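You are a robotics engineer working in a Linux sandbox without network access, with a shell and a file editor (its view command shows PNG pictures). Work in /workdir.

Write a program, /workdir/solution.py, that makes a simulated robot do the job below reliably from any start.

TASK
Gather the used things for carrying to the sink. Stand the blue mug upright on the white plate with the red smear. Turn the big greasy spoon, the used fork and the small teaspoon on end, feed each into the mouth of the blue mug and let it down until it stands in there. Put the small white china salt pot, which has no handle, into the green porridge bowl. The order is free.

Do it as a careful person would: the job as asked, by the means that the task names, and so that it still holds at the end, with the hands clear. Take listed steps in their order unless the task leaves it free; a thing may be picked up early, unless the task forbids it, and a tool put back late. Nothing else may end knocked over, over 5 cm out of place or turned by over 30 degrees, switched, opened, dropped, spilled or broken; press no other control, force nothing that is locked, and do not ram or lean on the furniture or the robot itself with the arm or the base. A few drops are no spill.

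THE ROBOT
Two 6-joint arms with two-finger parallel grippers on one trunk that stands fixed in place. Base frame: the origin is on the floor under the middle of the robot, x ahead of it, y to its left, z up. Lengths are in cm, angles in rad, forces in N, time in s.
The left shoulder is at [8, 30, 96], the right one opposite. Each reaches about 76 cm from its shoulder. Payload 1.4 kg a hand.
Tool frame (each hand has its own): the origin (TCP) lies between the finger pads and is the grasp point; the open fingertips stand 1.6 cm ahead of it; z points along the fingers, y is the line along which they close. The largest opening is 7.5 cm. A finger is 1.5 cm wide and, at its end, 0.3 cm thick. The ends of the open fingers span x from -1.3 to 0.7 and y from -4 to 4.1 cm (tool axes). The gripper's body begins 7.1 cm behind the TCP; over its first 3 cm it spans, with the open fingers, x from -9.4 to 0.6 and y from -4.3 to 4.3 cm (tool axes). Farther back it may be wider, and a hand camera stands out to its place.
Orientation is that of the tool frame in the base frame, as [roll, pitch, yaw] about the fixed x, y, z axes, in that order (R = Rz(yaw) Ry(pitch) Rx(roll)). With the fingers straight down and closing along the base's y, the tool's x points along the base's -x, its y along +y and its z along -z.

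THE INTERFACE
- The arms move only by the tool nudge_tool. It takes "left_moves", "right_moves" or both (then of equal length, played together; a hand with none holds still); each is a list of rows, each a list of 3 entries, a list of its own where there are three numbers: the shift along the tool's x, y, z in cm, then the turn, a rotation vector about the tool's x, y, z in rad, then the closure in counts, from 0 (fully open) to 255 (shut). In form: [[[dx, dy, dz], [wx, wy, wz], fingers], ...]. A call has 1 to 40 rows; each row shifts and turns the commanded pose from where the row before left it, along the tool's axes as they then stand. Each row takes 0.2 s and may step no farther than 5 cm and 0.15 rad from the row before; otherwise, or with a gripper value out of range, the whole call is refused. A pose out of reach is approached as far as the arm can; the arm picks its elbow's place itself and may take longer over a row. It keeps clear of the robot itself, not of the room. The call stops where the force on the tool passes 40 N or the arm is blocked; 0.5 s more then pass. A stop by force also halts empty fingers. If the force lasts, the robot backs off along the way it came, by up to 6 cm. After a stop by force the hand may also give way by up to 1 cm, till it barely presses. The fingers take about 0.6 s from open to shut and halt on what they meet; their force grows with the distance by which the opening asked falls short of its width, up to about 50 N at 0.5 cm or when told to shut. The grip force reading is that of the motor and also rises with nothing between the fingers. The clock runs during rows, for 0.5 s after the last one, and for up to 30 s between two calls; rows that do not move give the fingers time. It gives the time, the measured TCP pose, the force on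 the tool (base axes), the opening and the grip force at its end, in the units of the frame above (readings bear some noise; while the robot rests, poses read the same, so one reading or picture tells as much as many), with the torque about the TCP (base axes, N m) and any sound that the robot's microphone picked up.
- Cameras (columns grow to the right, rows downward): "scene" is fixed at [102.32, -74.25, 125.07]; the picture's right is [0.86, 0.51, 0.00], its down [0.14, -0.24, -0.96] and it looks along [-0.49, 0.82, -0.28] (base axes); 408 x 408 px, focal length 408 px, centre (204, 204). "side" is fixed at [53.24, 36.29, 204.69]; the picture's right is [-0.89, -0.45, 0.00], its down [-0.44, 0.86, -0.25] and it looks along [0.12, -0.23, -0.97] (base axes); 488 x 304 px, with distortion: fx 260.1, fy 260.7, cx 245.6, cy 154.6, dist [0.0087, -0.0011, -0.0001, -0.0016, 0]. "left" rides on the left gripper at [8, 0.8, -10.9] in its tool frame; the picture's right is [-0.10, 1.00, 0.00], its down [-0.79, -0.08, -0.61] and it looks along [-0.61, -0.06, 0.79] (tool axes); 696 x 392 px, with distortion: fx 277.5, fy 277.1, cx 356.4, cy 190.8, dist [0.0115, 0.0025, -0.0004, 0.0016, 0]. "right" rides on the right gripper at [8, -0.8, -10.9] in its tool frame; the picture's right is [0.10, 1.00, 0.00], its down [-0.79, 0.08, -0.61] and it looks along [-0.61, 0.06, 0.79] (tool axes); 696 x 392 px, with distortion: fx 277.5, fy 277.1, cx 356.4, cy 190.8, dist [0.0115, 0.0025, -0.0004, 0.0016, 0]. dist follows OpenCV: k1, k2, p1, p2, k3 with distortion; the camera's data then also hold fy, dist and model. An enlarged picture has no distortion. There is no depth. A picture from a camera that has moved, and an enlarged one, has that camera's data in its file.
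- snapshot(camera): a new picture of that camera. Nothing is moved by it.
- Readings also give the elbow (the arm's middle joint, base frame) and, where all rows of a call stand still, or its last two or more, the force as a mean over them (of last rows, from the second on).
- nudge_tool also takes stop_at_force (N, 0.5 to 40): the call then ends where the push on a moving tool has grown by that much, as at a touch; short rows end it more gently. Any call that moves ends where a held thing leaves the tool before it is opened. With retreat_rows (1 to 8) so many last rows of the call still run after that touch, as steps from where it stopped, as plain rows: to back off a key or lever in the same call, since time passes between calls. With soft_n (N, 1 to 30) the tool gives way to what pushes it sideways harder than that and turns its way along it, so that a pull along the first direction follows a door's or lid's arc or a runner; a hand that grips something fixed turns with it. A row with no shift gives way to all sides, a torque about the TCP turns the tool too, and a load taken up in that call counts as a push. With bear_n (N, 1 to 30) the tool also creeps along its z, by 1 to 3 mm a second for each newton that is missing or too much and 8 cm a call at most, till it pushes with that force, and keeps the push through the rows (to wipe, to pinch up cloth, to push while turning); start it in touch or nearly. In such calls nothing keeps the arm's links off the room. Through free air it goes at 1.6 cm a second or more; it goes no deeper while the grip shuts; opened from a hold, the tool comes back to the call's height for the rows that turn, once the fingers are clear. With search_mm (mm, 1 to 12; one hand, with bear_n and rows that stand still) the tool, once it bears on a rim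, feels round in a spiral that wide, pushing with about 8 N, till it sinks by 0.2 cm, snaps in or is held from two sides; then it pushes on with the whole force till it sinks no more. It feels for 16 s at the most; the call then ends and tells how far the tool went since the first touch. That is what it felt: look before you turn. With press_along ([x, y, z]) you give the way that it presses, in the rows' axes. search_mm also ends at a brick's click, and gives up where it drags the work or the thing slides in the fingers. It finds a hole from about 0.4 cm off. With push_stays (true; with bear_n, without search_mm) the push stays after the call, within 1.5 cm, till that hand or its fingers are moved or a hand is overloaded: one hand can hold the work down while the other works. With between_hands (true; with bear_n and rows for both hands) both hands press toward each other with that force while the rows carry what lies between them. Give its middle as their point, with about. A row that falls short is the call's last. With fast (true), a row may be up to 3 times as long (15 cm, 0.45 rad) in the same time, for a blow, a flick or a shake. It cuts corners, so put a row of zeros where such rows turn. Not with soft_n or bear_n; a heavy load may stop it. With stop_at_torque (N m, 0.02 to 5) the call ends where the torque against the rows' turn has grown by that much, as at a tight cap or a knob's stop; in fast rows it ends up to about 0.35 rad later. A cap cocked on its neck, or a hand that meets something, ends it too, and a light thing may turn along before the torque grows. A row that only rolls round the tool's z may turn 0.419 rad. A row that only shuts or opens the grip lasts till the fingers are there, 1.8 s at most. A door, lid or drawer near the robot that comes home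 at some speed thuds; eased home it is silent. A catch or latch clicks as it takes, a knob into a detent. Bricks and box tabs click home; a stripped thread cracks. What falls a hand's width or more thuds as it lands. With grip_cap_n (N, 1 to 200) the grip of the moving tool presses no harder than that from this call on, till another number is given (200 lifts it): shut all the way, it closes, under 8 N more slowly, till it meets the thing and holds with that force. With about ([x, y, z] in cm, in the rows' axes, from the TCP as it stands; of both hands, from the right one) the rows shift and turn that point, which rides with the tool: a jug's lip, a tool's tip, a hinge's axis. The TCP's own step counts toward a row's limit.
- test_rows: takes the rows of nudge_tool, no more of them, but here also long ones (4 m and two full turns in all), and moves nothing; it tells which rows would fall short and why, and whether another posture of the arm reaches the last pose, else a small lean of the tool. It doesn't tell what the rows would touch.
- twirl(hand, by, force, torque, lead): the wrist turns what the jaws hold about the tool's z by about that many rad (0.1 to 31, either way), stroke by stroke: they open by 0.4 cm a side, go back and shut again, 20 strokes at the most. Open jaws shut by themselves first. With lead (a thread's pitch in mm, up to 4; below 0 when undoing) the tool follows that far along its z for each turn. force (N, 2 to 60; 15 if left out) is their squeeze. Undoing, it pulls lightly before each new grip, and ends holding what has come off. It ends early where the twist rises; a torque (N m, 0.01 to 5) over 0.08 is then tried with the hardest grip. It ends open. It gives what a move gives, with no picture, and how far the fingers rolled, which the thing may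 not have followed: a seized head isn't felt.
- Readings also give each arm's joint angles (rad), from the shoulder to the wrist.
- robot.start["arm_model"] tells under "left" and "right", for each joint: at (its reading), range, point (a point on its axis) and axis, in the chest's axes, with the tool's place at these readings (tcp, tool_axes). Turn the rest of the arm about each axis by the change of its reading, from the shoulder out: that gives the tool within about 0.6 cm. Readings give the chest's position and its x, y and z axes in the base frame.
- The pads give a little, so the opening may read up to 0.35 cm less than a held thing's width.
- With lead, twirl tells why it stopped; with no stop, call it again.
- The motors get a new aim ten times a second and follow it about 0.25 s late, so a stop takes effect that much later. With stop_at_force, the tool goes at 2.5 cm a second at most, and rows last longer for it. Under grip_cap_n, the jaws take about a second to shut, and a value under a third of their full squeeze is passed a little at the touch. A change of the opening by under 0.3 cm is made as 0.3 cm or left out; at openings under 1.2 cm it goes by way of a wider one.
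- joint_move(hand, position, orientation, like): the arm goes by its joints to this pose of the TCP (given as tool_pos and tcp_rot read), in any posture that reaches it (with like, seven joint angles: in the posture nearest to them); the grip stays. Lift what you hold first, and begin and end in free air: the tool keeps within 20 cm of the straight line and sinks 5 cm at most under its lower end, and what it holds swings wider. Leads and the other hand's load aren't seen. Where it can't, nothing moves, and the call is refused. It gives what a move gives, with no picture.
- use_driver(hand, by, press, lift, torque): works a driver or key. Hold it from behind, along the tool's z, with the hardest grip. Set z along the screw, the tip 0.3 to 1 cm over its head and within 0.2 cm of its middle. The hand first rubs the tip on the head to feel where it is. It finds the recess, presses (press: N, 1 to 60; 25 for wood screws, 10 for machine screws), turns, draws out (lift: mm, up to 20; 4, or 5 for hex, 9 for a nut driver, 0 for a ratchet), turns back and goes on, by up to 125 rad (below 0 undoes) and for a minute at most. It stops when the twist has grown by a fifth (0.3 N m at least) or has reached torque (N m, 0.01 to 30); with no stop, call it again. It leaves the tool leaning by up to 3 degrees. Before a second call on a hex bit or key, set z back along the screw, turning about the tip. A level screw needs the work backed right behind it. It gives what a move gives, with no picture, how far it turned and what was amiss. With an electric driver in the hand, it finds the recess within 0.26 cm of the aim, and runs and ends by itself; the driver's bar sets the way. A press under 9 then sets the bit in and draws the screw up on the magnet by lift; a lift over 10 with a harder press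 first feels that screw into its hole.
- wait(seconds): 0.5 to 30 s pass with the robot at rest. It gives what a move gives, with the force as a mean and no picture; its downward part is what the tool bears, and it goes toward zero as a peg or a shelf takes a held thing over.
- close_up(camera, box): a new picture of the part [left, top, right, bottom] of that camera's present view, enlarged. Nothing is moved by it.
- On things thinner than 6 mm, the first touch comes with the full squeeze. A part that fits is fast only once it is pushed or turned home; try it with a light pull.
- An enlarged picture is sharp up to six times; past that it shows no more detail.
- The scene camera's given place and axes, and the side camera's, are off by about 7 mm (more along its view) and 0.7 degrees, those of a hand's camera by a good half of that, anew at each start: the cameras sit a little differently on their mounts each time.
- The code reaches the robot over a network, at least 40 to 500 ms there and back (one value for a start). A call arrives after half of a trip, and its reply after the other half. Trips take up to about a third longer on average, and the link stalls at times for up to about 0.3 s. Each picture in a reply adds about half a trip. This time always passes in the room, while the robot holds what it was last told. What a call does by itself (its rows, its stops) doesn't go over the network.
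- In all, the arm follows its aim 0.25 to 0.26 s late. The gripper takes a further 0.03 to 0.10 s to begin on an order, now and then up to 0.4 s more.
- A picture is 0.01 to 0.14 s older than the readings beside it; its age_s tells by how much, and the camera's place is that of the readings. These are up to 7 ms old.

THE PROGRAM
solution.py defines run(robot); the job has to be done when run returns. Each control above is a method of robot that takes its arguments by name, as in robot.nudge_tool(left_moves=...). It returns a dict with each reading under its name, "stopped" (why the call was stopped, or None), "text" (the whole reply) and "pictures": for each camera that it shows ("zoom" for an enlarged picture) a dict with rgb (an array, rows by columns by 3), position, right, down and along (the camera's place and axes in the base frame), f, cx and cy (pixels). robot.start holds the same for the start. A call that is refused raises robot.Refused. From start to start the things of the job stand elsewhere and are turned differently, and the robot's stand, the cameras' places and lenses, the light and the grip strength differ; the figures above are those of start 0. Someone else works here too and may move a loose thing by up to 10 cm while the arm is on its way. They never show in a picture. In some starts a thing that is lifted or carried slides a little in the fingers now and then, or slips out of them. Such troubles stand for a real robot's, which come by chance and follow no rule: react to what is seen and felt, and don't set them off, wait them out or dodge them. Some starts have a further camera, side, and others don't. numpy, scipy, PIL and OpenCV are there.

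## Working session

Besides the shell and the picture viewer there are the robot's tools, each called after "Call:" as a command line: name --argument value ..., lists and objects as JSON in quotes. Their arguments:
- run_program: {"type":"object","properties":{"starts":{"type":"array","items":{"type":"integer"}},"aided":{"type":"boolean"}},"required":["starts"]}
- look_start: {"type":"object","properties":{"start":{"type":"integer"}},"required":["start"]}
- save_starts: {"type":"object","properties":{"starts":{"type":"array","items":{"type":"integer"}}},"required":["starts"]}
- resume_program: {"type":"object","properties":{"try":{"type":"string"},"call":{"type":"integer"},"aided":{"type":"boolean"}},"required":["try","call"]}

Start 0 reads:
t: 0.0
left_tool_pos: [39.82, 29.95, 88.52]
left_tcp_rot: [3.135, 0.005, 3.133]
left_contact_force: [0.1, -0.2, 0.0]
left_torque: [0.04, 0.03, 0.01]
left_finger_gap: 7.5
left_grip_force: 0.0
left_joint angles: [0.005, 0.466, 0.0, 1.627, 1.044, 1.578, -0.003]
left_elbow: [19.91, 29.9, 119.6]
right_tool_pos: [39.67, -30.1, 88.48]
right_tcp_rot: [3.137, 0.0, 3.14]
right_contact_force: [0.2, -0.3, -0.5]
right_torque: [0.0, 0.01, 0.02]
right_finger_gap: 7.5
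right_grip_force: 0.1
right_joint angles: [-0.005, 0.466, 0.0, 1.63, 1.047, 1.566, -0.003]
right_elbow: [19.9, -30.11, 119.6]
chest position: [0.01, 0.01, 96.0]
chest axes: [[1.0, 0.0, 0.0], [0.0, 1.0, 0.0], [0.0, 0.0, 1.0]]
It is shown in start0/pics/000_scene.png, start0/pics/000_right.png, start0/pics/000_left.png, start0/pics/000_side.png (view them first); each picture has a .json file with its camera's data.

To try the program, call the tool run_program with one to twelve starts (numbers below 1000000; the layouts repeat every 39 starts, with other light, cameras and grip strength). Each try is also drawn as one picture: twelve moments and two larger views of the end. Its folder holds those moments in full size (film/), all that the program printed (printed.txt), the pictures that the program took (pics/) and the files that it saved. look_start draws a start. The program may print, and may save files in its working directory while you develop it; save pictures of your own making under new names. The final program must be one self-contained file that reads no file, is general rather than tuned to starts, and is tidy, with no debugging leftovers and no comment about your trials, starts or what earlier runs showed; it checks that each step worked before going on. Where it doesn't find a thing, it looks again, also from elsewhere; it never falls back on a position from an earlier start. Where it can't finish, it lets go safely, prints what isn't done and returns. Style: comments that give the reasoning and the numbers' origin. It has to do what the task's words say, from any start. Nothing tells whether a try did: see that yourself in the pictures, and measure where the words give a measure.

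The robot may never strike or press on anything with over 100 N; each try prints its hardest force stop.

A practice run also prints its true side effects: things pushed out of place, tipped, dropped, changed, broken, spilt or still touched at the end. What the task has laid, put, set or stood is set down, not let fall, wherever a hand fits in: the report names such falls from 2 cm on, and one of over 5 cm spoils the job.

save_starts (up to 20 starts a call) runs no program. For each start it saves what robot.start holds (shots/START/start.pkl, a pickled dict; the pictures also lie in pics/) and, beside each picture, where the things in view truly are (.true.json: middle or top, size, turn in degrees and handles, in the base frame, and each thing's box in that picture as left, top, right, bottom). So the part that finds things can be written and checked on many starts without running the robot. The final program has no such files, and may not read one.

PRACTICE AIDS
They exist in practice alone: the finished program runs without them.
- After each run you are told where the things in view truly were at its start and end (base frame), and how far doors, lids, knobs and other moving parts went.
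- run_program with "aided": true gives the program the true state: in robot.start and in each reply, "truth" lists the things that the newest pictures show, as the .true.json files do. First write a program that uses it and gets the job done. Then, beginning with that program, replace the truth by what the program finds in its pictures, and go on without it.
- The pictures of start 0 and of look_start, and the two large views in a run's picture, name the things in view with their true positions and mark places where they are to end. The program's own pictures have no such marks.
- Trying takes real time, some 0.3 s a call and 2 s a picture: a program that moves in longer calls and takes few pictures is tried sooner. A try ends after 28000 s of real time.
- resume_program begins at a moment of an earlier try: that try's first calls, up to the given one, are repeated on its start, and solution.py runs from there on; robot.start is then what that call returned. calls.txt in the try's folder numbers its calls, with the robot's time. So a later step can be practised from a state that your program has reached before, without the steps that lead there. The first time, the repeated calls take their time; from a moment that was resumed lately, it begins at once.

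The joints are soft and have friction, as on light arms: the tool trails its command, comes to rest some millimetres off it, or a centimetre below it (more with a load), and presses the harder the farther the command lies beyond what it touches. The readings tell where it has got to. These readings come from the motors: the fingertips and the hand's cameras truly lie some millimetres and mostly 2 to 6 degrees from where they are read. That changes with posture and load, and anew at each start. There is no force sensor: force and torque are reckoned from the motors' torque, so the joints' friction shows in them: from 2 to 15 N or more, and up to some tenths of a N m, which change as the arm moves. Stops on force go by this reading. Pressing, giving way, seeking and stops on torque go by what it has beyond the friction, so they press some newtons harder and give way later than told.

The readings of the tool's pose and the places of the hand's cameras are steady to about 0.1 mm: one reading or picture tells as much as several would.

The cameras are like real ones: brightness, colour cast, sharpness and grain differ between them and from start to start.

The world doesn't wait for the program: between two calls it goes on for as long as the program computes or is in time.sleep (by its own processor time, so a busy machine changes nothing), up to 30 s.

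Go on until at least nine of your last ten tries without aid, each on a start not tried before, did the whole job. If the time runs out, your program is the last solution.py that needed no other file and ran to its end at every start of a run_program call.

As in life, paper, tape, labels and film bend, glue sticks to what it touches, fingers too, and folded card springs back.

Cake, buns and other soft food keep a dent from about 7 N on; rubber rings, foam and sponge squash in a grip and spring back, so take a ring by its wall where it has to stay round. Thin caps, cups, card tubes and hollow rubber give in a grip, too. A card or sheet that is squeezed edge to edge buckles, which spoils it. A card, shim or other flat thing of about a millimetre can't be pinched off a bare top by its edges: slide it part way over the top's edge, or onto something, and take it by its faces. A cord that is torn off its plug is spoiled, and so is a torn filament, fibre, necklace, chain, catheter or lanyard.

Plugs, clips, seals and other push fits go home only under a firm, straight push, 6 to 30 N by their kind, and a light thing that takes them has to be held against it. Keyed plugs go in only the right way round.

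```bash
cd /workdir; ls -laR . | head -50; cat start0/pics/*.json; nproc; free -g; python3 -c "import cv2, scipy, numpy; print(cv2.__version__, scipy.__version__, numpy.__version__)"; pip list 2>/dev/null
```

```text
.:
total 16
drwxr-xr-x  4 agent agent 4096 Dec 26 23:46 .
drwxr-xr-x 22 root  root  4096 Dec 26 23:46 ..
drwxr-xr-x  2 agent agent 4096 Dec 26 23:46 pics
drwxr-xr-x  3 agent agent 4096 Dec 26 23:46 start0

./pics:
total 8
drwxr-xr-x 2 agent agent 4096 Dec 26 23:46 .
drwxr-xr-x 4 agent agent 4096 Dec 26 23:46 ..

./start0:
total 12
drwxr-xr-x 3 agent agent 4096 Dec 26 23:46 .
drwxr-xr-x 4 agent agent 4096 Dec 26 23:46 ..
drwxr-xr-x 2 agent agent 4096 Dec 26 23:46 pics

./start0/pics:
total 1184
drwxr-xr-x 2 agent agent   4096 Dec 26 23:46 .
drwxr-xr-x 3 agent agent   4096 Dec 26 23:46 ..
-rw-r--r-- 1 agent agent    273 Jan  1  1970 000_left.json
-rw-r--r-- 1 agent agent 303202 Jan  1  1970 000_left.png
-rw-r--r-- 1 agent agent    271 Jan  1  1970 000_right.json
-rw-r--r-- 1 agent agent 356850 Jan  1  1970 000_right.png
-rw-r--r-- 1 agent agent    195 Jan  1  1970 000_scene.json
-rw-r--r-- 1 agent agent 247591 Jan  1  1970 000_scene.png
-rw-r--r-- 1 agent agent    277 Jan  1  1970 000_side.json
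-rw-r--r-- 1 agent agent 268329 Jan  1  1970 000_side.png
{"position": [31.74, 30.69, 99.5], "right": [0.1054, 0.9944, 0.0092], "down": [0.7824, -0.0886, 0.6165], "along": [0.6139, -0.0578, -0.7873], "f": 277.5, "cx": 356.4, "cy": 190.8, "fy": 277.1, "dist": [0.0115, 0.0025, -0.0004, 0.0016, 0], "model": "radial", "age_s": 0.017}{"position": [31.68, -30.85, 99.39], "right": [-0.0961, 0.9953, 0.0069], "down": [0.7866, 0.0718, 0.6133], "along": [0.61, 0.0643, -0.7898], "f": 277.5, "cx": 356.4, "cy": 190.8, "fy": 277.1, "dist": [0.0115, 0.0025, -0.0004, 0.0016, 0], "model": "radial", "age_s": 0.04}{"position": [102.32, -74.25, 125.07], "right": [0.8588, 0.5124, 0.0], "down": [0.1429, -0.2396, -0.9603], "along": [-0.492, 0.8247, -0.279], "f": 407.8, "cx": 204.0, "cy": 204.0, "age_s": 0.033}{"position": [53.24, 36.29, 204.69], "right": [-0.8917, -0.4526, 0.0], "down": [-0.4377, 0.8624, -0.2545], "along": [0.1152, -0.2269, -0.9671], "f": 260.1, "cx": 245.6, "cy": 154.6, "fy": 260.7, "dist": [0.0087, -0.0011, -0.0001, -0.0016, 0], "model": "radial", "age_s": 0.031}2
               total        used        free      shared  buff/cache   available
Mem:               3           0           3           0           0           3
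Swap:              0           0           0
4.12.0 1.16.1 2.3.5
```

View /workdir/start0/pics/000_scene.png

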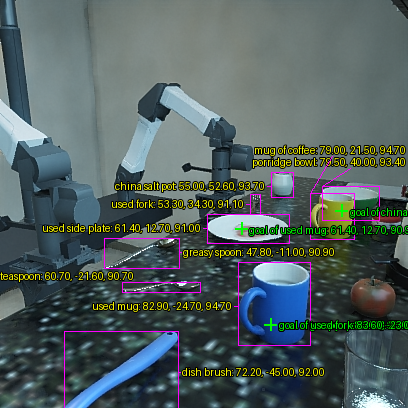

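View /workdir/start0/pics/000_right.png

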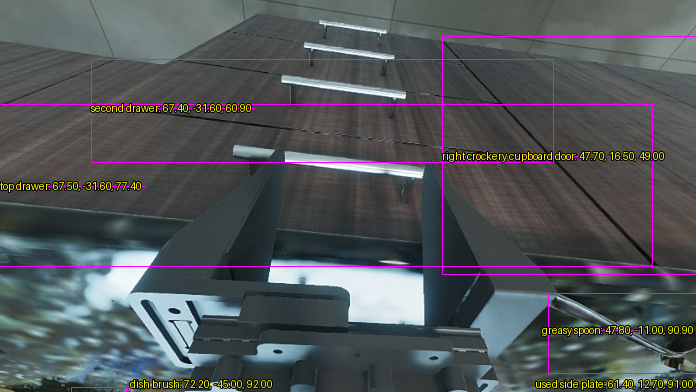

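View /workdir/start0/pics/000_left.png

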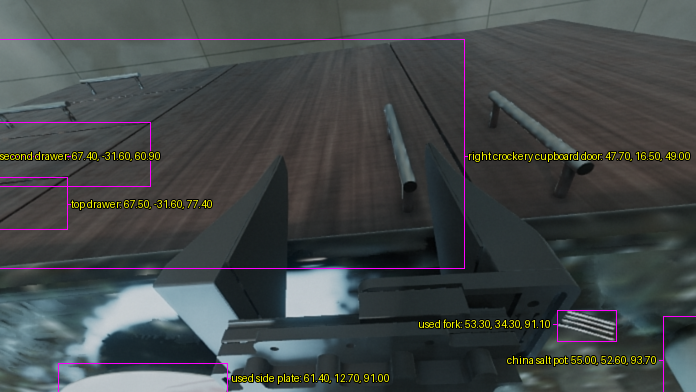

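View /workdir/start0/pics/000_side.png

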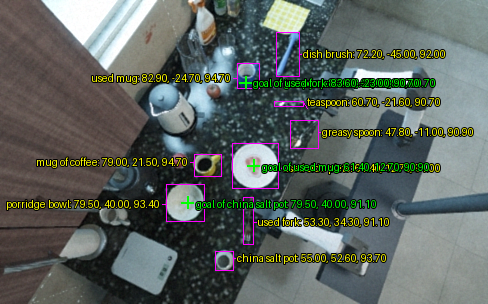

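Call:
save_starts --starts '[0,1,2,3,4,5,6,7,8,9,10,11,12,13,14,15,16,17,18,19]'

```text
shots/0: start.pkl, pics/000_scene.true.json, pics/000_right.true.json, pics/000_left.true.json, pics/000_side.true.json
shots/1: start.pkl, pics/000_scene.true.json, pics/000_right.true.json, pics/000_left.true.json, pics/000_side.true.json
shots/2: start.pkl, pics/000_scene.true.json, pics/000_right.true.json, pics/000_left.true.json, pics/000_side.true.json
shots/3: start.pkl, pics/000_scene.true.json, pics/000_right.true.json, pics/000_left.true.json, pics/000_side.true.json
shots/4: start.pkl, pics/000_scene.true.json, pics/000_right.true.json, pics/000_left.true.json, pics/000_side.true.json
shots/5: start.pkl, pics/000_scene.true.json, pics/000_right.true.json, pics/000_left.true.json, pics/000_side.true.json
shots/6: start.pkl, pics/000_scene.true.json, pics/000_right.true.json, pics/000_left.true.json, pics/000_side.true.json
shots/7: start.pkl, pics/000_scene.true.json, pics/000_right.true.json, pics/000_left.true.json, pics/000_side.true.json
shots/8: start.pkl, pics/000_scene.true.json, pics/000_right.true.json, pics/000_left.true.json, pics/000_side.true.json
shots/9: start.pkl, pics/000_scene.true.json, pics/000_right.true.json, pics/000_left.true.json, pics/000_side.true.json
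shots/10: start.pkl, pics/000_scene.true.json, pics/000_right.true.json, pics/000_left.true.json, pics/000_side.true.json
shots/11: start.pkl, pics/000_scene.true.json, pics/000_right.true.json, pics/000_left.true.json, pics/000_side.true.json
shots/12: start.pkl, pics/000_scene.true.json, pics/000_right.true.json, pics/000_left.true.json, pics/000_side.true.json
shots/13: start.pkl, pics/000_scene.true.json, pics/000_right.true.json, pics/000_left.true.json, pics/000_side.true.json
shots/14: start.pkl, pics/000_scene.true.json, pics/000_right.true.json, pics/000_left.true.json, pics/000_side.true.json
start 15: the simulator could not run this start; take another
shots/16: start.pkl, pics/000_scene.true.json, pics/000_right.true.json, pics/000_left.true.json, pics/000_side.true.json
shots/17: start.pkl, pics/000_scene.true.json, pics/000_right.true.json, pics/000_left.true.json, pics/000_side.true.json
shots/18: start.pkl, pics/000_scene.true.json, pics/000_right.true.json, pics/000_left.true.json, pics/000_side.true.json
start 19: the simulator could not run this start; take another
```

```bash
cd /workdir; python3 -c "
import pickle, json
s=pickle.load(open('shots/0/start.pkl','rb'))
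for k,v in s.items():
    if k=='pictures':
        for c,p in v.items(): print(c,{a:(b.shape if hasattr(b,'shape') and b.ndim>1 else b) for a,b in p.items()})
    else: print(k,':',repr(v)[:2500])
"; python3 -c "
import json
for t in json.load(open('/workdir/shots/0/pics/000_side.true.json')): print(t)
" | head -50; ls shots/0 shots/0/pics
```

```text
stopped : None
text : 't: 0.0\nleft_tool_pos: [39.82, 29.95, 88.52]\nleft_tcp_rot: [3.135, 0.005, 3.133]\nleft_contact_force: [0.1, -0.2, 0.0]\nleft_torque: [0.04, 0.03, 0.01]\nleft_finger_gap: 7.5\nleft_grip_force: 0.0\nleft_joint angles: [0.005, 0.466, 0.0, 1.627, 1.044, 1.578, -0.003]\nleft_elbow: [19.91, 29.9, 119.6]\nright_tool_pos: [39.67, -30.1, 88.48]\nright_tcp_rot: [3.137, 0.0, 3.14]\nright_contact_force: [0.2, -0.3, -0.5]\nright_torque: [0.0, 0.01, 0.02]\nright_finger_gap: 7.5\nright_grip_force: 0.1\nright_joint angles: [-0.005, 0.466, 0.0, 1.63, 1.047, 1.566, -0.003]\nright_elbow: [19.9, -30.11, 119.6]\nchest position: [0.01, 0.01, 96.0]\nchest axes: [[1.0, 0.0, 0.0], [0.0, 1.0, 0.0], [0.0, 0.0, 1.0]]'
t : 0.0
left_tool_pos : [39.82, 29.95, 88.52]
left_tcp_rot : [3.135, 0.005, 3.133]
left_contact_force : [0.1, -0.2, 0.0]
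left_torque : [0.04, 0.03, 0.01]
left_finger_gap : 7.5
left_grip_force : 0.0
left_joint angles : [0.005, 0.466, 0.0, 1.627, 1.044, 1.578, -0.003]
left_elbow : [19.91, 29.9, 119.6]
right_tool_pos : [39.67, -30.1, 88.48]
right_tcp_rot : [3.137, 0.0, 3.14]
right_contact_force : [0.2, -0.3, -0.5]
right_torque : [0.0, 0.01, 0.02]
right_finger_gap : 7.5
right_grip_force : 0.1
right_joint angles : [-0.005, 0.466, 0.0, 1.63, 1.047, 1.566, -0.003]
right_elbow : [19.9, -30.11, 119.6]
chest position : [0.01, 0.01, 96.0]
chest axes : [[1.0, 0.0, 0.0], [0.0, 1.0, 0.0], [0.0, 0.0, 1.0]]
scene {'position': array([102.32, -74.25, 125.07]), 'right': array([0.8588, 0.5124, 0.    ]), 'down': array([ 0.1429, -0.2396, -0.9603]), 'along': array([-0.492 ,  0.8247, -0.279 ]), 'f': 407.8, 'cx': 204.0, 'cy': 204.0, 'age_s': 0.033, 'rgb': (408, 408, 3)}
right {'position': array([ 31.68, -30.85,  99.39]), 'right': array([-0.0961,  0.9953,  0.0069]), 'down': array([0.7866, 0.0718, 0.6133]), 'along': array([ 0.61  ,  0.0643, -0.7898]), 'f': 277.5, 'cx': 356.4, 'cy': 190.8, 'fy': 277.1, 'dist': array([ 0.0115,  0.0025, -0.0004,  0.0016,  0.    ]), 'model': 'radial', 'age_s': 0.04, 'rgb': (392, 696, 3)}
left {'position': array([31.74, 30.69, 99.5 ]), 'right': array([0.1054, 0.9944, 0.0092]), 'down': array([ 0.7824, -0.0886,  0.6165]), 'along': array([ 0.6139, -0.0578, -0.7873]), 'f': 277.5, 'cx': 356.4, 'cy': 190.8, 'fy': 277.1, 'dist': array([ 0.0115,  0.0025, -0.0004,  0.0016,  0.    ]), 'model': 'radial', 'age_s': 0.017, 'rgb': (392, 696, 3)}
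side {'position': array([ 53.24,  36.29, 204.69]), 'right': array([-0.8917, -0.4526,  0.    ]), 'down': array([-0.4377,  0.8624, -0.2545]), 'along': array([ 0.1152, -0.2269, -0.9671]), 'f': 260.1, 'cx': 245.6, 'cy': 154.6, 'fy': 260.7, 'dist': array([ 0.0087, -0.0011, -0.0001, -0.0016,  0.    ]), 'model': 'radial', 'age_s': 0.031, 'rgb': (304, 488, 3)}
arm_model : {'left': {'at': [0.00489, 0.46565, 0.0, 1.62647, 1.04441, 1.57778, -0.00401], 'range': [[-2.58309, 3.01942], [-1.53589, 2.05949], [0.0, 0.0], [0.03491, 3.05433], [-1.53589, 1.53589], [0.03491, 3.10669], [-2.05949, 2.05949]], 'point': [[6.0, 30.0, -4.09], [8.0, 29.99, 0.0], [8.0, 29.99, 0.0], [19.85, 29.93, 23.59], [44.09, 29.81, 16.59], [48.08, 29.79, 9.21], [44.14, 29.84, 5.66]], 'axis': [[0.0, 0.0, -1.0], [0.0049, 1.0, 0.0], [0.0, 0.0, 0.0], [0.0049, 1.0, 0.0], [0.0049, 1.0, 0.0], [1.0, -0.0049, 0.0051], [-0.0051, -0.0069, 1.0]], 'slides': [False, False, False, False, False, False, False], 'tcp': [39.81, 29.97, -7.46], 'tool_axes': [[-1.0, 0.0089, -0.005], [0.0088, 0.9999, 0.007], [0.0051, 0.0069, -1.0]]}, 'right': {'at': [-0.00506, 0.46635, 0.0, 1.62926, 1.0465, 1.56521, -0.00297], 'range': [[-2.58309, 3.01942], [-1.53589, 2.05949], [0.0, 0.0], [0.03491, 3.05433], [-1.53589, 1.53589], [0.03491, 3.10669], [-2.05949, 2.05949]], 'point': [[6.0, -30.0, -4.09], [8.0, -30.01, 0.0], [8.0, -30.01, 0.0], [19.87, -30.07, 23.58], [44.08, -30.19, 16.5], [48.02, -30.21, 9.1], [44.07, -30.17, 5.57]], 'axis': [[0.0, 0.0, 1.0], [0.005, 1.0, 0.0], [0.0, 0.0, 0.0], [0.005, 1.0, 0.0], [0.005, 1.0, 0.0], [-1.0, 0.005, 0.0005], [-0.0004, 0.0057, -1.0]], 'slides': [False, False, False, False, False, False, False], 'tcp': [39.67, -30.09, -7.53], 'tool_axes': [[-1.0, 0.002, 0.0005], [0.002, 1.0, 0.0057], [-0.0004, 0.0057, -1.0]]}}
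time_s
things
shots/0:
pics
start.pkl

shots/0/pics:
000_left.json
000_left.png
000_left.true.json
000_right.json
000_right.png
000_right.true.json
000_scene.json
000_scene.png
000_scene.true.json
000_side.json
000_side.png
000_side.true.json
```

```bash
cd /workdir; python3 -c "
import json
for t in json.load(open('/workdir/shots/0/pics/000_side.true.json'))['things']: print(t)
" | head -50
```

```text
{'name': 'used mug', 'centre': [82.9, -24.7, 94.7], 'size': [11.6, 7.8, 9.5], 'yaw': -112.0, 'tilt': 0, 'foot_top_z': [90.0, 99.5], 'handles': [[80.9, -29.6, 95.5]], 'box': [237, 63, 259, 88]}
{'name': 'used side plate', 'centre': [61.4, 12.7, 91.0], 'size': [20.0, 19.7, 2.0], 'yaw': 90.0, 'tilt': 0, 'foot_top_z': [90.0, 92.0], 'box': [232, 143, 278, 188]}
{'name': 'greasy spoon', 'centre': [47.8, -11.0, 90.9], 'size': [18.9, 3.9, 1.8], 'yaw': 73.0, 'tilt': 0, 'foot_top_z': [90.0, 91.8], 'handles': [[47.0, -13.5, 90.8]], 'box': [290, 120, 318, 148]}
{'name': 'mug dirty', 'top': [83.6, -23.0, 90.7], 'size': [5.1, 5.1], 'yaw': -112.0}
{'name': 'teaspoon', 'centre': [60.7, -21.6, 90.7], 'size': [14.0, 2.9, 1.4], 'yaw': 33.0, 'tilt': 0, 'foot_top_z': [90.0, 91.4], 'handles': [[59.1, -22.7, 90.7]], 'box': [274, 101, 303, 106]}
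{'name': 'used fork', 'centre': [53.3, 34.3, 91.1], 'size': [19.5, 2.5, 2.2], 'yaw': 110.0, 'tilt': 0, 'foot_top_z': [90.0, 92.2], 'handles': [[54.2, 31.7, 90.7]], 'box': [243, 197, 253, 244]}
{'name': 'china salt pot', 'centre': [55.0, 52.6, 93.7], 'size': [7.2, 7.0, 7.4], 'yaw': 94.0, 'tilt': 0, 'foot_top_z': [90.0, 97.4], 'box': [215, 251, 233, 270]}
{'name': 'porridge bowl', 'centre': [79.5, 40.0, 93.4], 'size': [15.0, 14.8, 6.8], 'yaw': -87.0, 'tilt': 0, 'foot_top_z': [90.0, 96.8], 'box': [166, 184, 204, 221]}
{'name': 'top drawer', 'centre': [67.5, -31.6, 77.4], 'handles': [[43.7, -31.5, 81.4]], 'moves': 'slides', 'axis': [-1.0, 0.0, 0.0], 'now': 0.0, 'shut_open': [0.0, 42.0]}
{'name': 'dish brush', 'centre': [72.2, -45.0, 92.0], 'size': [25.0, 5.0, 3.9], 'yaw': -86.0, 'tilt': 0, 'foot_top_z': [90.0, 93.9], 'handles': [[71.7, -38.5, 91.3]], 'box': [276, 32, 299, 76]}
{'name': 'second drawer', 'centre': [67.4, -31.6, 60.9], 'handles': [[43.7, -31.5, 65.2]], 'moves': 'slides', 'axis': [-1.0, 0.0, 0.0], 'now': 0.0, 'shut_open': [0.0, 42.0]}
{'name': 'mug of coffee', 'centre': [79.0, 21.5, 94.7], 'size': [11.6, 7.8, 9.5], 'yaw': -120.0, 'tilt': 0, 'foot_top_z': [90.0, 99.5], 'handles': [[76.3, 16.9, 95.5]], 'box': [194, 154, 221, 176]}
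{'name': 'right crockery cupboard door', 'centre': [47.7, 16.5, 49.0], 'handles': [[43.8, 33.2, 77.2]], 'moves': 'turns', 'axis': [0.0, 0.0, 1.0], 'pivot': [47.1, -5.5, 10.4], 'now': 0.0, 'shut_open': [0.0, 90.0]}
```

Call:
save_starts --starts '[20,21,22,23,24,25,26,27,28,29,30,31,32,33,34,35,36,37,38,54]'

```text
shots/20: start.pkl, pics/000_scene.true.json, pics/000_right.true.json, pics/000_left.true.json, pics/000_side.true.json
shots/21: start.pkl, pics/000_scene.true.json, pics/000_right.true.json, pics/000_left.true.json, pics/000_side.true.json
shots/22: start.pkl, pics/000_scene.true.json, pics/000_right.true.json, pics/000_left.true.json, pics/000_side.true.json
shots/23: start.pkl, pics/000_scene.true.json, pics/000_right.true.json, pics/000_left.true.json, pics/000_side.true.json
shots/24: start.pkl, pics/000_scene.true.json, pics/000_right.true.json, pics/000_left.true.json, pics/000_side.true.json
shots/25: start.pkl, pics/000_scene.true.json, pics/000_right.true.json, pics/000_left.true.json, pics/000_side.true.json
shots/26: start.pkl, pics/000_scene.true.json, pics/000_right.true.json, pics/000_left.true.json, pics/000_side.true.json
shots/27: start.pkl, pics/000_scene.true.json, pics/000_right.true.json, pics/000_left.true.json, pics/000_side.true.json
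shots/28: start.pkl, pics/000_scene.true.json, pics/000_right.true.json, pics/000_left.true.json, pics/000_side.true.json
shots/29: start.pkl, pics/000_scene.true.json, pics/000_right.true.json, pics/000_left.true.json, pics/000_side.true.json
shots/30: start.pkl, pics/000_scene.true.json, pics/000_right.true.json, pics/000_left.true.json, pics/000_side.true.json
shots/31: start.pkl, pics/000_scene.true.json, pics/000_right.true.json, pics/000_left.true.json, pics/000_side.true.json
shots/32: start.pkl, pics/000_scene.true.json, pics/000_right.true.json, pics/000_left.true.json, pics/000_side.true.json
shots/33: start.pkl, pics/000_scene.true.json, pics/000_right.true.json, pics/000_left.true.json, pics/000_side.true.json
shots/34: start.pkl, pics/000_scene.true.json, pics/000_right.true.json, pics/000_left.true.json, pics/000_side.true.json
shots/35: start.pkl, pics/000_scene.true.json, pics/000_right.true.json, pics/000_left.true.json, pics/000_side.true.json
shots/36: start.pkl, pics/000_scene.true.json, pics/000_right.true.json, pics/000_left.true.json, pics/000_side.true.json
shots/37: start.pkl, pics/000_scene.true.json, pics/000_right.true.json, pics/000_left.true.json, pics/000_side.true.json
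shots/38: start.pkl, pics/000_scene.true.json, pics/000_right.true.json, pics/000_left.true.json, pics/000_side.true.json
start 54: the simulator could not run this start; take another
```

```bash
cd /workdir; mkdir -p dev; cat > dev/common.py <<'E'
import json, glob, pickle, os, numpy as np
def starts(): return sorted(int(d) for d in os.listdir('/workdir/shots'))
def truth(s):
    T={}
    for f in glob.glob(f'/workdir/shots/{s}/pics/*.true.json'):
        for t in json.load(open(f))['things']:
            T.setdefault(t['name'],t)
    return T
def start(s): return pickle.load(open(f'/workdir/shots/{s}/start.pkl','rb'))
E
cd dev; python3 -c "
from common import *
from collections import Counter
C=Counter()
for s in starts():
    T=truth(s); C.update(T.keys())
    o=[]
    for n in ['used mug','used side plate','greasy spoon','used fork','teaspoon','china salt pot','porridge bowl']:
        t=T.get(n)
        o.append('%3.0f,%3.0f,%4.0f'%(t['centre'][0],t['centre'][1],t['yaw']) if t else '---')
    print('%2d'%s,' | '.join(o), T['used mug']['foot_top_z'][0], T['top drawer']['handles'] if 'top drawer' in T else '')
print(C)
"
```

```text
 0  83,-25,-112 |  61, 13,  90 |  48,-11,  73 |  53, 34, 110 |  61,-22,  33 |  55, 53,  94 |  80, 40, -87 90.0 [[43.7, -31.5, 81.4]]
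 1  67,-38,-136 |  54, -7,   0 |  57,-21,  -4 |  52, 12,-172 |  52,-31,-145 |  51, 27,   9 |  72, 32,  55 90.0 [[38.7, -46.5, 81.4]]
 2  66,-29,  73 |  57, -5, -90 |  52,-22, -90 |  54, 14, -90 |  46,-40, 125 |  45, 20, -49 |  72, 32, 174 90.0 [[38.7, -46.5, 81.4]]
 3  80,-17, -17 |  57, 15, -90 |  46, -6, 162 |  53, 35, 170 |  47,-20,-129 |  45, 56,  28 |  73, 46,  76 90.0 [[38.7, -26.5, 81.4]]
 4  61,-28, -47 |  52,  0, -90 |  47,-17, -90 |  41, 23, 164 |  41,-22, -87 |  44, 40, 126 |  74, 28,  -3 90.0 [[33.7, -41.5, 81.4]]
 5  73,-29,-119 |  52,  5, -90 |  38,-19,  67 |  50, 21, 164 |  47,-28,  97 |  38, 39,  67 |  67, 38, 172 90.0 [[33.7, -36.5, 81.4]]
 6  66,-27,-135 |  54,  2,-169 |  47,-24,  95 |  51, 24,   2 |  55,-22,  87 |  48, 43,-151 |  68, 36,  -6 90.0 [[38.7, -36.5, 81.4]]
 7  68,-14, -76 |  47, 25, -90 |  44, -1,  99 |  44, 44, -90 |  33, -6, -90 |  33, 57, -38 |  57, 54, -90 90.0 
 8  67,-40,  59 |  47,-11,-176 |  54,-35,-114 |  48,  9,   2 |  42,-43, 117 |  44, 23,  51 |  72, 20,  18 90.0 [[38.7, -56.5, 81.4]]
 9  64,-24, 119 |  52,  0, -90 |  47,-17, -90 |  50, 21, -99 |  45,-39,  21 |  38, 19,-116 |  62, 29,  -4 90.0 [[33.7, -41.5, 81.4]]
10  66,-24, 110 |  47,  7,-171 |  46,-17,  94 |  54, 30, -90 |  56,-14, -92 |  46, 51, -58 |  70, 40, 144 90.0 [[38.7, -31.5, 81.4]]
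11  66,-28, 180 |  57,  5, -90 |  61,-11, 169 |  55, 34,  82 |  47,-21, 170 |  46, 40, 141 |  74, 36,-160 90.0 [[38.7, -36.5, 81.4]]
12  70, 42, -85 |  40, 47, -45 |  50, 34,  41 |  18, 67, -32 |  60, 18, 121 |  11, 57,  20 |  26, 84, -88 90.0 
13  69,-20,-135 |  57,  0, -90 |  45,-27,  85 |  48, 18,-179 |  56,-37, 114 |  46, 26, -67 |  68, 39, 171 90.0 [[38.7, -41.5, 81.4]]
14  67,-30, 157 |  47,  5, -90 |  33,-17,-102 |  45, 27,-103 |  44,-16,  55 |  35, 28,-171 |  63, 38, 127 90.0 [[28.7, -36.5, 81.4]]
16  66,-29, 172 |  52,  0, -90 |  47,-17, -90 |  50, 26, -84 |  38,-25, -87 |  41, 31,-130 |  69, 37, 151 90.0 [[33.7, -41.5, 81.4]]
17  71,-32, 155 |  48, -8,   8 |  50,-28, 156 |  54, 14, -90 |  54,-41, 158 |  45, 33, 135 |  72, 30, 128 90.0 [[38.7, -46.5, 81.4]]
18  66,-22,  38 |  55, 10,-178 |  54, -5,-178 |  46, 27, 161 |  45,-18,  10 |  49, 42,-166 |  74, 42, 160 90.0 [[38.7, -31.5, 81.4]]
20  65,-20,-140 |  52,  0, -90 |  37,-22, -88 |  44, 18, -24 |  49,-17, 171 |  45, 31, -27 |  63, 36, -28 90.0 [[33.7, -41.5, 81.4]]
21  70,-18, -63 |  57,  0, -90 |  45,-18,-151 |  48, 17, 175 |  55,-37, -45 |  46, 30, -93 |  72, 37,-132 90.0 [[38.7, -41.5, 81.4]]
22  34,-78, 112 |  44,-44,-135 |  34,-60, 133 |  54,-20, 106 |  14,-58,  53 |  62, -4,-130 |  78,-35,-165 90.0 [[1.6, -60.3, 81.4]]
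23  69,-26,  37 |  52,  0, -90 |  48,-21, -45 |  51, 21,  88 |  48,-37, -22 |  41, 29, 157 |  63, 28, -86 90.0 [[33.7, -41.5, 81.4]]
24  68,-19,  -1 |  57,  0, -90 |  46,-26,-106 |  54, 20, -90 |  57,-29, -69 |  43, 18, -17 |  67, 31,  88 90.0 [[38.7, -41.5, 81.4]]
25  67,-13, -20 |  52,  5, -90 |  50,-16,-121 |  42, 19,   2 |  38,-18, 109 |  46, 36,  58 |  68, 40, -28 90.0 [[33.7, -36.5, 81.4]]
26  66,-16, -30 |  48,  4,  -4 |  49,-20,-120 |  50, 19,-178 |  37,-26, -66 |  41, 30,-103 |  63, 37, -16 90.0 [[33.7, -36.5, 81.4]]
27  65,-58, -63 |  47,-35, -90 |  34,-56, -82 |  37,-17,-158 |  47,-60, -95 |  40, -2,  89 |  68, -4, -20 90.0 
28  63,-21, 146 |  52,  0, -90 |  37,-15, -89 |  49, 20, -90 |  48,-35,  86 |  46, 36, -43 |  68, 32,-144 90.0 [[33.7, -41.5, 81.4]]
29  65,-31, 127 |  52,  0, -90 |  36,-14,  99 |  51, 13,   2 |  44,-32,  13 |  41, 22, 142 |  68, 33,  47 90.0 [[33.7, -41.5, 81.4]]
30  76,-26,-164 |  57, -5, -90 |  42,-18,  82 |  56, 17, -87 |  48,-41,  38 |  46, 20,  48 |  72, 30,  16 90.0 [[38.7, -46.5, 81.4]]
31  65,-12,-159 |  47, 15, -90 |  38, -9,-175 |  39, 34, -37 |  40,-17, 178 |  32, 50,  -4 |  61, 49,  64 90.0 [[28.7, -26.5, 81.4]]
32  67,-37,  97 |  57, -5, -90 |  52,-22, -90 |  53, 13,-179 |  44,-40,-135 |  42, 25,-162 |  78, 24,  94 90.0 [[38.7, -46.5, 81.4]]
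33  68,-18, 147 |  57,  5, -90 |  41,-12,  85 |  60, 30, 104 |  46,-33,  66 |  46, 34, 171 |  76, 37, 125 90.0 [[38.7, -36.5, 81.4]]
34  65,-39,  61 |  47,-15, -90 |  32,-24,  86 |  44,  4, -90 |  35,-46,  10 |  37, 24,  11 |  61, 15, 159 90.0 [[28.7, -56.5, 81.4]]
35  71,-22,  47 |  50, -2,-179 |  38,-25, 105 |  46, 27,  35 |  52,-34, -55 |  43, 40,  19 |  72, 28,   5 90.0 [[33.7, -41.5, 81.4]]
36  73,-35, 132 |  62,-10, -90 |  52,-37, 177 |  59, 10, -90 |  53,-47, 161 |  51, 11, 162 |  80, 25,-180 90.0 [[43.7, -51.5, 81.4]]
37  67,-16,-158 |  57, 10, -90 |  48, -8,   0 |  54, 27,-178 |  46,-24, 145 |  51, 48,  32 |  69, 41, 136 90.0 [[38.7, -31.5, 81.4]]
38  42,-77, -90 |  51,-37,-135 |  39,-46, -55 |  59,-18, 122 |  20,-59,  76 |  64, -4,-179 |  82,-25, -26 90.0 [[8.7, -53.2, 81.4]]
Counter({'used mug': 37, 'used side plate': 37, 'greasy spoon': 37, 'teaspoon': 37, 'used fork': 37, 'china salt pot': 37, 'porridge bowl': 37, 'mug dirty': 35, 'top drawer': 34, 'second drawer': 22, 'dish brush': 18, 'mug of coffee': 13, 'right crockery cupboard door': 11, 'left crockery cupboard door': 9, 'kitchen scale tare button': 8, 'kitchen scale': 2, 'dial': 1, 'kitchen timer': 1, 'side plate': 1})
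```

```bash
cd /workdir/dev; python3 -c "
from common import *
import cv2
for s in starts():
    T=truth(s); S=start(s)
    o=[]
    for n in ['used mug','used side plate','greasy spoon','used fork','teaspoon','china salt pot','porridge bowl']:
        o.append(','.join('%.1f'%v for v in T[n]['size']))
    if s%4==0: print('%2d'%s,' | '.join(o))
for s in starts():
    S=start(s)
    print(s, S['left_tool_pos'],S['right_tool_pos'],S['chest position'],[(c,np.round(p['position']).astype(int).tolist(),p['rgb'].shape[:2],round(p['f'])) for c,p in S['pictures'].items() if c in('scene','side')], S['pictures']['left']['rgb'].shape[:2],S['pictures']['left']['f'])
ss=starts()
for k in range(0,len(ss),12):
    ims=[]
    for s in ss[k:k+12]:
        im=cv2.resize(start(s)['pictures']['scene']['rgb'][:,:,::-1],(480,400)); cv2.putText(im,str(s),(5,25),0,1,(0,255,255),2); ims.append(im)
    while len(ims)<12: ims.append(np.zeros_like(ims[0]))
    cv2.imwrite(f'm{k//12}.png',np.vstack([np.hstack(ims[i*4:i*4+4]) for i in range(3)]))
"
```

```text
 0 11.6,7.8,9.5 | 20.0,19.7,2.0 | 18.9,3.9,1.8 | 19.5,2.5,2.2 | 14.0,2.9,1.4 | 7.2,7.0,7.4 | 15.0,14.8,6.8
 4 11.6,7.8,9.5 | 20.0,19.7,2.0 | 18.9,3.9,1.8 | 19.5,2.5,2.2 | 14.0,2.9,1.4 | 7.2,7.0,7.4 | 15.0,14.8,6.8
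 8 11.6,7.8,9.5 | 20.0,19.7,2.0 | 18.9,3.9,1.8 | 19.5,2.5,2.2 | 14.0,2.9,1.4 | 7.2,7.0,7.4 | 15.0,14.8,6.8
12 11.6,7.8,9.5 | 20.0,19.7,2.0 | 18.9,3.9,1.8 | 19.5,2.5,2.2 | 14.0,2.9,1.4 | 7.2,7.0,7.4 | 15.0,14.8,6.8
16 11.6,7.8,9.5 | 20.0,19.7,2.0 | 18.9,3.9,1.8 | 19.5,2.5,2.2 | 14.0,2.9,1.4 | 7.2,7.0,7.4 | 15.0,14.8,6.8
20 11.6,7.8,9.5 | 20.0,19.7,2.0 | 18.9,3.9,1.8 | 19.5,2.5,2.2 | 14.0,2.9,1.4 | 7.2,7.0,7.4 | 15.0,14.8,6.8
24 11.6,7.8,9.5 | 20.0,19.7,2.0 | 18.9,3.9,1.8 | 19.5,2.5,2.2 | 14.0,2.9,1.4 | 7.2,7.0,7.4 | 15.0,14.8,6.8
28 11.6,7.8,9.5 | 20.0,19.7,2.0 | 18.9,3.9,1.8 | 19.5,2.5,2.2 | 14.0,2.9,1.4 | 7.2,7.0,7.4 | 15.0,14.8,6.8
32 11.6,7.8,9.5 | 20.0,19.7,2.0 | 18.9,3.9,1.8 | 19.5,2.5,2.2 | 14.0,2.9,1.4 | 7.2,7.0,7.4 | 15.0,14.8,6.8
36 11.6,7.8,9.5 | 20.0,19.7,2.0 | 18.9,3.9,1.8 | 19.5,2.5,2.2 | 14.0,2.9,1.4 | 7.2,7.0,7.4 | 15.0,14.8,6.8
0 [39.82, 29.95, 88.52] [39.67, -30.1, 88.48] [0.01, 0.01, 96.0] [('scene', [102, -74, 125], (408, 408), 408), ('side', [53, 36, 205], (304, 488), 260)] (392, 696) 277.5
1 [30.25, 29.85, 89.19] [30.56, -29.79, 88.45] [-0.01, 0.0, 96.0] [('scene', [89, -84, 131], (408, 408), 454), ('side', [77, 5, 199], (304, 488), 362)] (392, 696) 277.5
2 [30.55, 30.01, 88.44] [30.67, -29.98, 88.46] [0.01, -0.02, 95.99] [('scene', [78, -90, 123], (408, 408), 506), ('side', [63, -26, 197], (304, 488), 252)] (392, 696) 277.5
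3 [30.68, 30.23, 88.55] [30.65, -29.99, 88.44] [0.02, -0.01, 95.99] [('scene', [102, -71, 131], (408, 408), 483), ('side', [47, 50, 203], (304, 488), 258)] (392, 696) 277.5
4 [29.94, 24.39, 88.52] [29.93, -24.62, 88.45] [0.0, 0.01, 95.99] [('scene', [62, 119, 159], (408, 408), 542), ('side', [49, 33, 195], (304, 488), 266)] (392, 696) 277.5
5 [29.95, 24.45, 88.49] [29.64, -24.66, 88.42] [0.01, -0.01, 96.01] [('scene', [97, -73, 134], (408, 408), 447), ('side', [73, 1, 201], (304, 488), 293)] (392, 696) 277.5
6 [30.64, 29.76, 88.52] [30.72, -29.81, 88.47] [0.0, 0.02, 95.97] [('scene', [72, -80, 129], (408, 408), 476), ('side', [62, -24, 195], (304, 488), 261)] (392, 696) 277.5
7 [30.57, 30.2, 103.21] [23.68, -46.27, 103.47] [0.01, -0.0, 95.99] [('scene', [90, -81, 142], (408, 408), 381), ('side', [81, 12, 208], (304, 488), 372)] (392, 696) 277.5
8 [30.62, 29.92, 88.48] [30.58, -29.94, 88.43] [0.01, 0.01, 96.01] [('scene', [77, -99, 126], (408, 408), 509), ('side', [80, -34, 195], (304, 488), 274)] (392, 696) 277.5
9 [29.16, 37.66, 88.46] [29.93, -24.4, 88.44] [0.02, -0.02, 96.0] [('scene', [73, -84, 145], (408, 408), 435), ('side', [18, -22, 195], (304, 488), 312)] (392, 696) 277.5
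10 [30.22, 30.2, 88.87] [30.64, -29.85, 88.44] [-0.01, 0.01, 95.99] [('scene', [106, -99, 151], (408, 408), 560), ('side', [54, -1, 204], (304, 488), 259)] (392, 696) 277.5
11 [30.84, 29.79, 88.47] [30.59, -30.02, 88.46] [0.0, 0.0, 96.0] [('scene', [68, -79, 146], (408, 408), 438), ('side', [69, 17, 202], (304, 488), 309)] (392, 696) 277.5
12 [23.79, 46.09, 103.39] [39.42, -29.78, 88.41] [0.01, -0.01, 95.99] [('scene', [135, 25, 154], (408, 408), 542), ('side', [50, 50, 219], (304, 488), 343)] (392, 696) 277.5
13 [30.62, 29.82, 88.52] [30.28, -29.8, 88.48] [-0.0, -0.01, 95.99] [('scene', [84, -83, 132], (408, 408), 441), ('side', [36, 4, 203], (304, 488), 365)] (392, 696) 277.5
14 [30.54, 30.26, 103.25] [23.64, -46.22, 103.37] [0.0, -0.0, 96.01] [('scene', [45, -92, 141], (408, 408), 492), ('side', [59, -17, 205], (304, 488), 271)] (392, 696) 277.5
16 [23.75, 46.29, 103.46] [30.02, -24.41, 88.45] [-0.01, 0.01, 96.01] [('scene', [43, -78, 146], (408, 408), 420), ('side', [43, -23, 196], (304, 488), 259)] (392, 696) 277.5
17 [30.62, 30.24, 88.53] [30.8, -30.0, 88.48] [-0.01, 0.01, 96.0] [('scene', [51, -92, 124], (408, 408), 420), ('side', [66, 9, 198], (304, 488), 299)] (392, 696) 277.5
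18 [30.54, 30.21, 88.48] [30.82, -29.96, 88.46] [-0.0, 0.01, 95.99] [('scene', [93, -104, 153], (408, 408), 560), ('side', [61, 20, 202], (304, 488), 256)] (392, 696) 277.5
20 [29.97, 24.38, 88.54] [30.0, -24.43, 88.46] [0.01, 0.0, 96.0] [('scene', [92, -65, 130], (408, 408), 435), ('side', [45, 32, 193], (304, 488), 290)] (392, 696) 277.5
21 [30.63, 30.26, 88.6] [30.71, -29.99, 88.48] [-0.01, -0.01, 96.0] [('scene', [61, -90, 123], (408, 408), 490), ('side', [50, -31, 197], (304, 488), 244)] (392, 696) 277.5
22 [30.59, 30.0, 103.29] [15.32, -54.86, 103.3] [0.0, 0.01, 96.01] [('scene', [28, -131, 134], (408, 408), 442), ('side', [39, -11, 213], (304, 488), 303)] (392, 696) 277.5
23 [29.3, 37.75, 88.45] [29.94, -24.57, 88.41] [0.01, 0.01, 96.0] [('scene', [56, -92, 132], (408, 408), 490), ('side', [60, -25, 199], (304, 488), 285)] (392, 696) 277.5
24 [30.61, 30.27, 88.52] [30.61, -30.06, 88.44] [0.02, -0.01, 96.0] [('scene', [70, 80, 142], (408, 408), 512), ('side', [74, -19, 191], (304, 488), 282)] (392, 696) 277.5
25 [29.98, 24.6, 88.46] [29.94, -24.42, 88.43] [0.0, 0.01, 95.99] [('scene', [81, -68, 134], (408, 408), 467), ('side', [43, 15, 199], (304, 488), 306)] (392, 696) 277.5
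26 [23.78, 46.11, 103.42] [29.32, -37.8, 88.47] [0.0, 0.01, 96.01] [('scene', [82, -81, 131], (408, 408), 546), ('side', [47, -14, 202], (304, 488), 296)] (392, 696) 277.5
27 [30.91, 30.16, 103.33] [23.69, -46.4, 103.44] [0.01, 0.01, 96.01] [('scene', [32, -114, 130], (408, 408), 393), ('side', [70, -22, 206], (304, 488), 377)] (392, 696) 277.5
28 [30.0, 24.44, 88.48] [29.88, -24.63, 88.4] [0.01, 0.01, 96.01] [('scene', [60, -86, 132], (408, 408), 442), ('side', [43, 8, 199], (304, 488), 346)] (392, 696) 277.5
29 [29.32, 37.66, 88.52] [29.98, -24.44, 88.44] [-0.0, -0.02, 95.99] [('scene', [100, -112, 130], (408, 408), 560), ('side', [46, -17, 198], (304, 488), 263)] (392, 696) 277.5
30 [30.65, 30.25, 88.47] [30.64, -30.0, 88.44] [0.0, 0.01, 96.0] [('scene', [97, -78, 132], (408, 408), 359), ('side', [38, -26, 196], (304, 488), 224)] (392, 696) 277.5
31 [30.34, 29.77, 103.28] [23.65, -46.18, 103.41] [-0.02, -0.0, 96.0] [('scene', [85, -122, 134], (408, 408), 552), ('side', [69, 16, 208], (304, 488), 396)] (392, 696) 277.5
32 [29.24, 37.75, 88.46] [30.55, -30.16, 88.4] [-0.02, -0.0, 96.0] [('scene', [59, -94, 146], (408, 408), 450), ('side', [92, -15, 200], (304, 488), 394)] (392, 696) 277.5
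33 [30.62, 30.19, 88.46] [30.71, -29.96, 88.45] [-0.01, 0.01, 96.0] [('scene', [95, -107, 161], (408, 408), 560), ('side', [72, 3, 201], (304, 488), 358)] (392, 696) 277.5
34 [30.65, 29.98, 103.3] [23.63, -46.34, 103.45] [0.0, -0.01, 96.0] [('scene', [61, -95, 133], (408, 408), 464), ('side', [77, -28, 193], (304, 488), 286)] (392, 696) 277.5
35 [30.0, 24.56, 88.42] [29.06, -37.79, 88.43] [0.0, -0.01, 96.01] [('scene', [91, -83, 124], (408, 408), 392), ('side', [68, -28, 197], (304, 488), 286)] (392, 696) 277.5
36 [39.99, 29.93, 88.77] [30.61, -30.02, 88.45] [0.01, -0.0, 96.0] [('scene', [69, -92, 147], (408, 408), 408), ('side', [31, -33, 194], (304, 488), 271)] (392, 696) 277.5
37 [30.63, 30.1, 88.5] [30.8, -29.86, 88.43] [0.01, -0.01, 96.0] [('scene', [94, -73, 124], (408, 408), 400), ('side', [41, 14, 204], (304, 488), 408)] (392, 696) 277.5
38 [30.56, 29.78, 103.33] [15.37, -54.96, 103.38] [-0.02, 0.01, 95.99] [('scene', [21, -123, 148], (408, 408), 438), ('side', [67, -40, 210], (304, 488), 338)] (392, 696) 277.5
```

View /workdir/dev/m0.png

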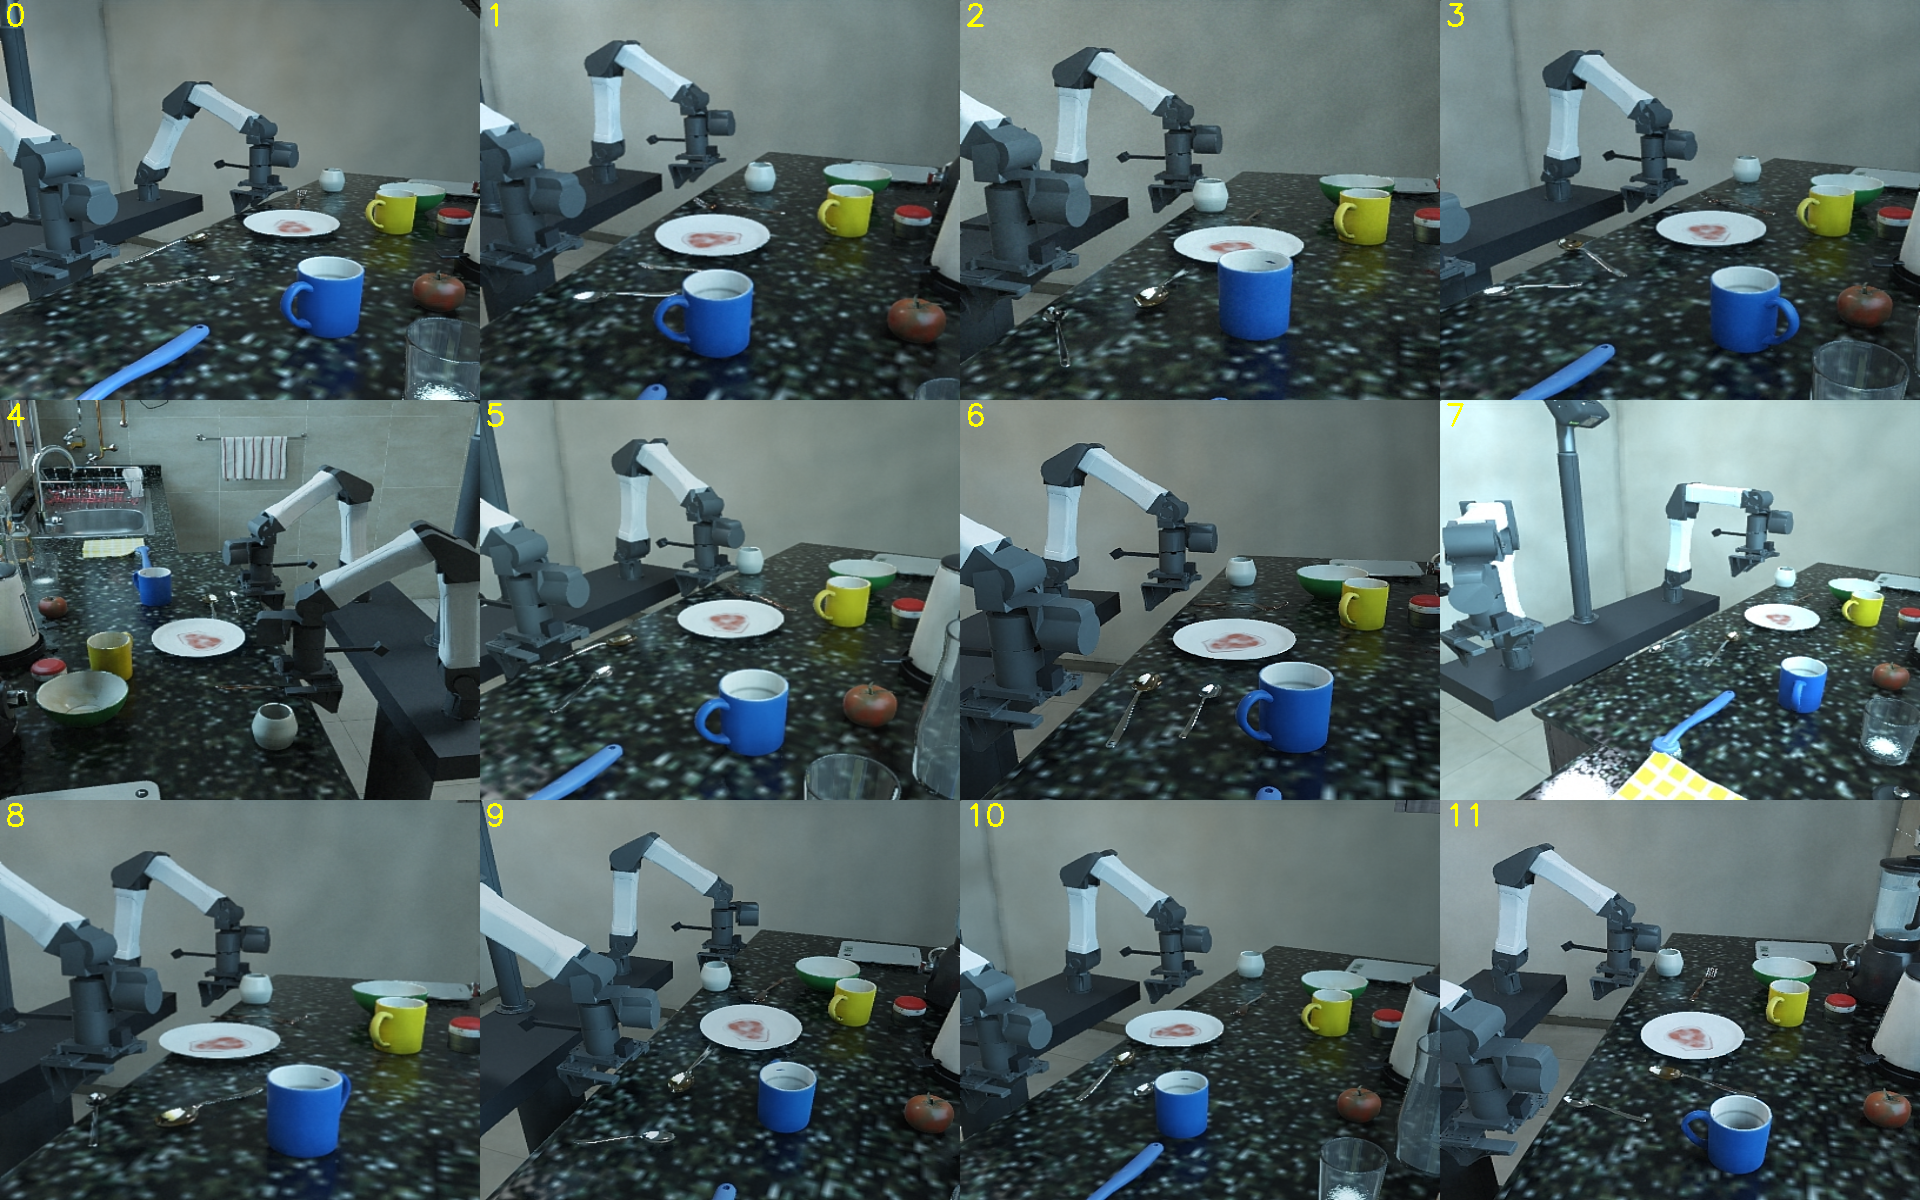

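```bash
cd /workdir/dev; python3 -c "
from common import *
import cv2
ss=[1,7,12,22,27,38,14,31,36]
ims=[]
for s in ss:
    im=cv2.resize(start(s)['pictures']['side']['rgb'][:,:,::-1],(610,380)); cv2.putText(im,str(s),(5,25),0,1,(0,255,255),2); ims.append(im)
cv2.imwrite(f'm0.png',np.vstack([np.hstack(ims[i*3:i*3+3]) for i in range(3)]))
"
```

```text
(no output)
```

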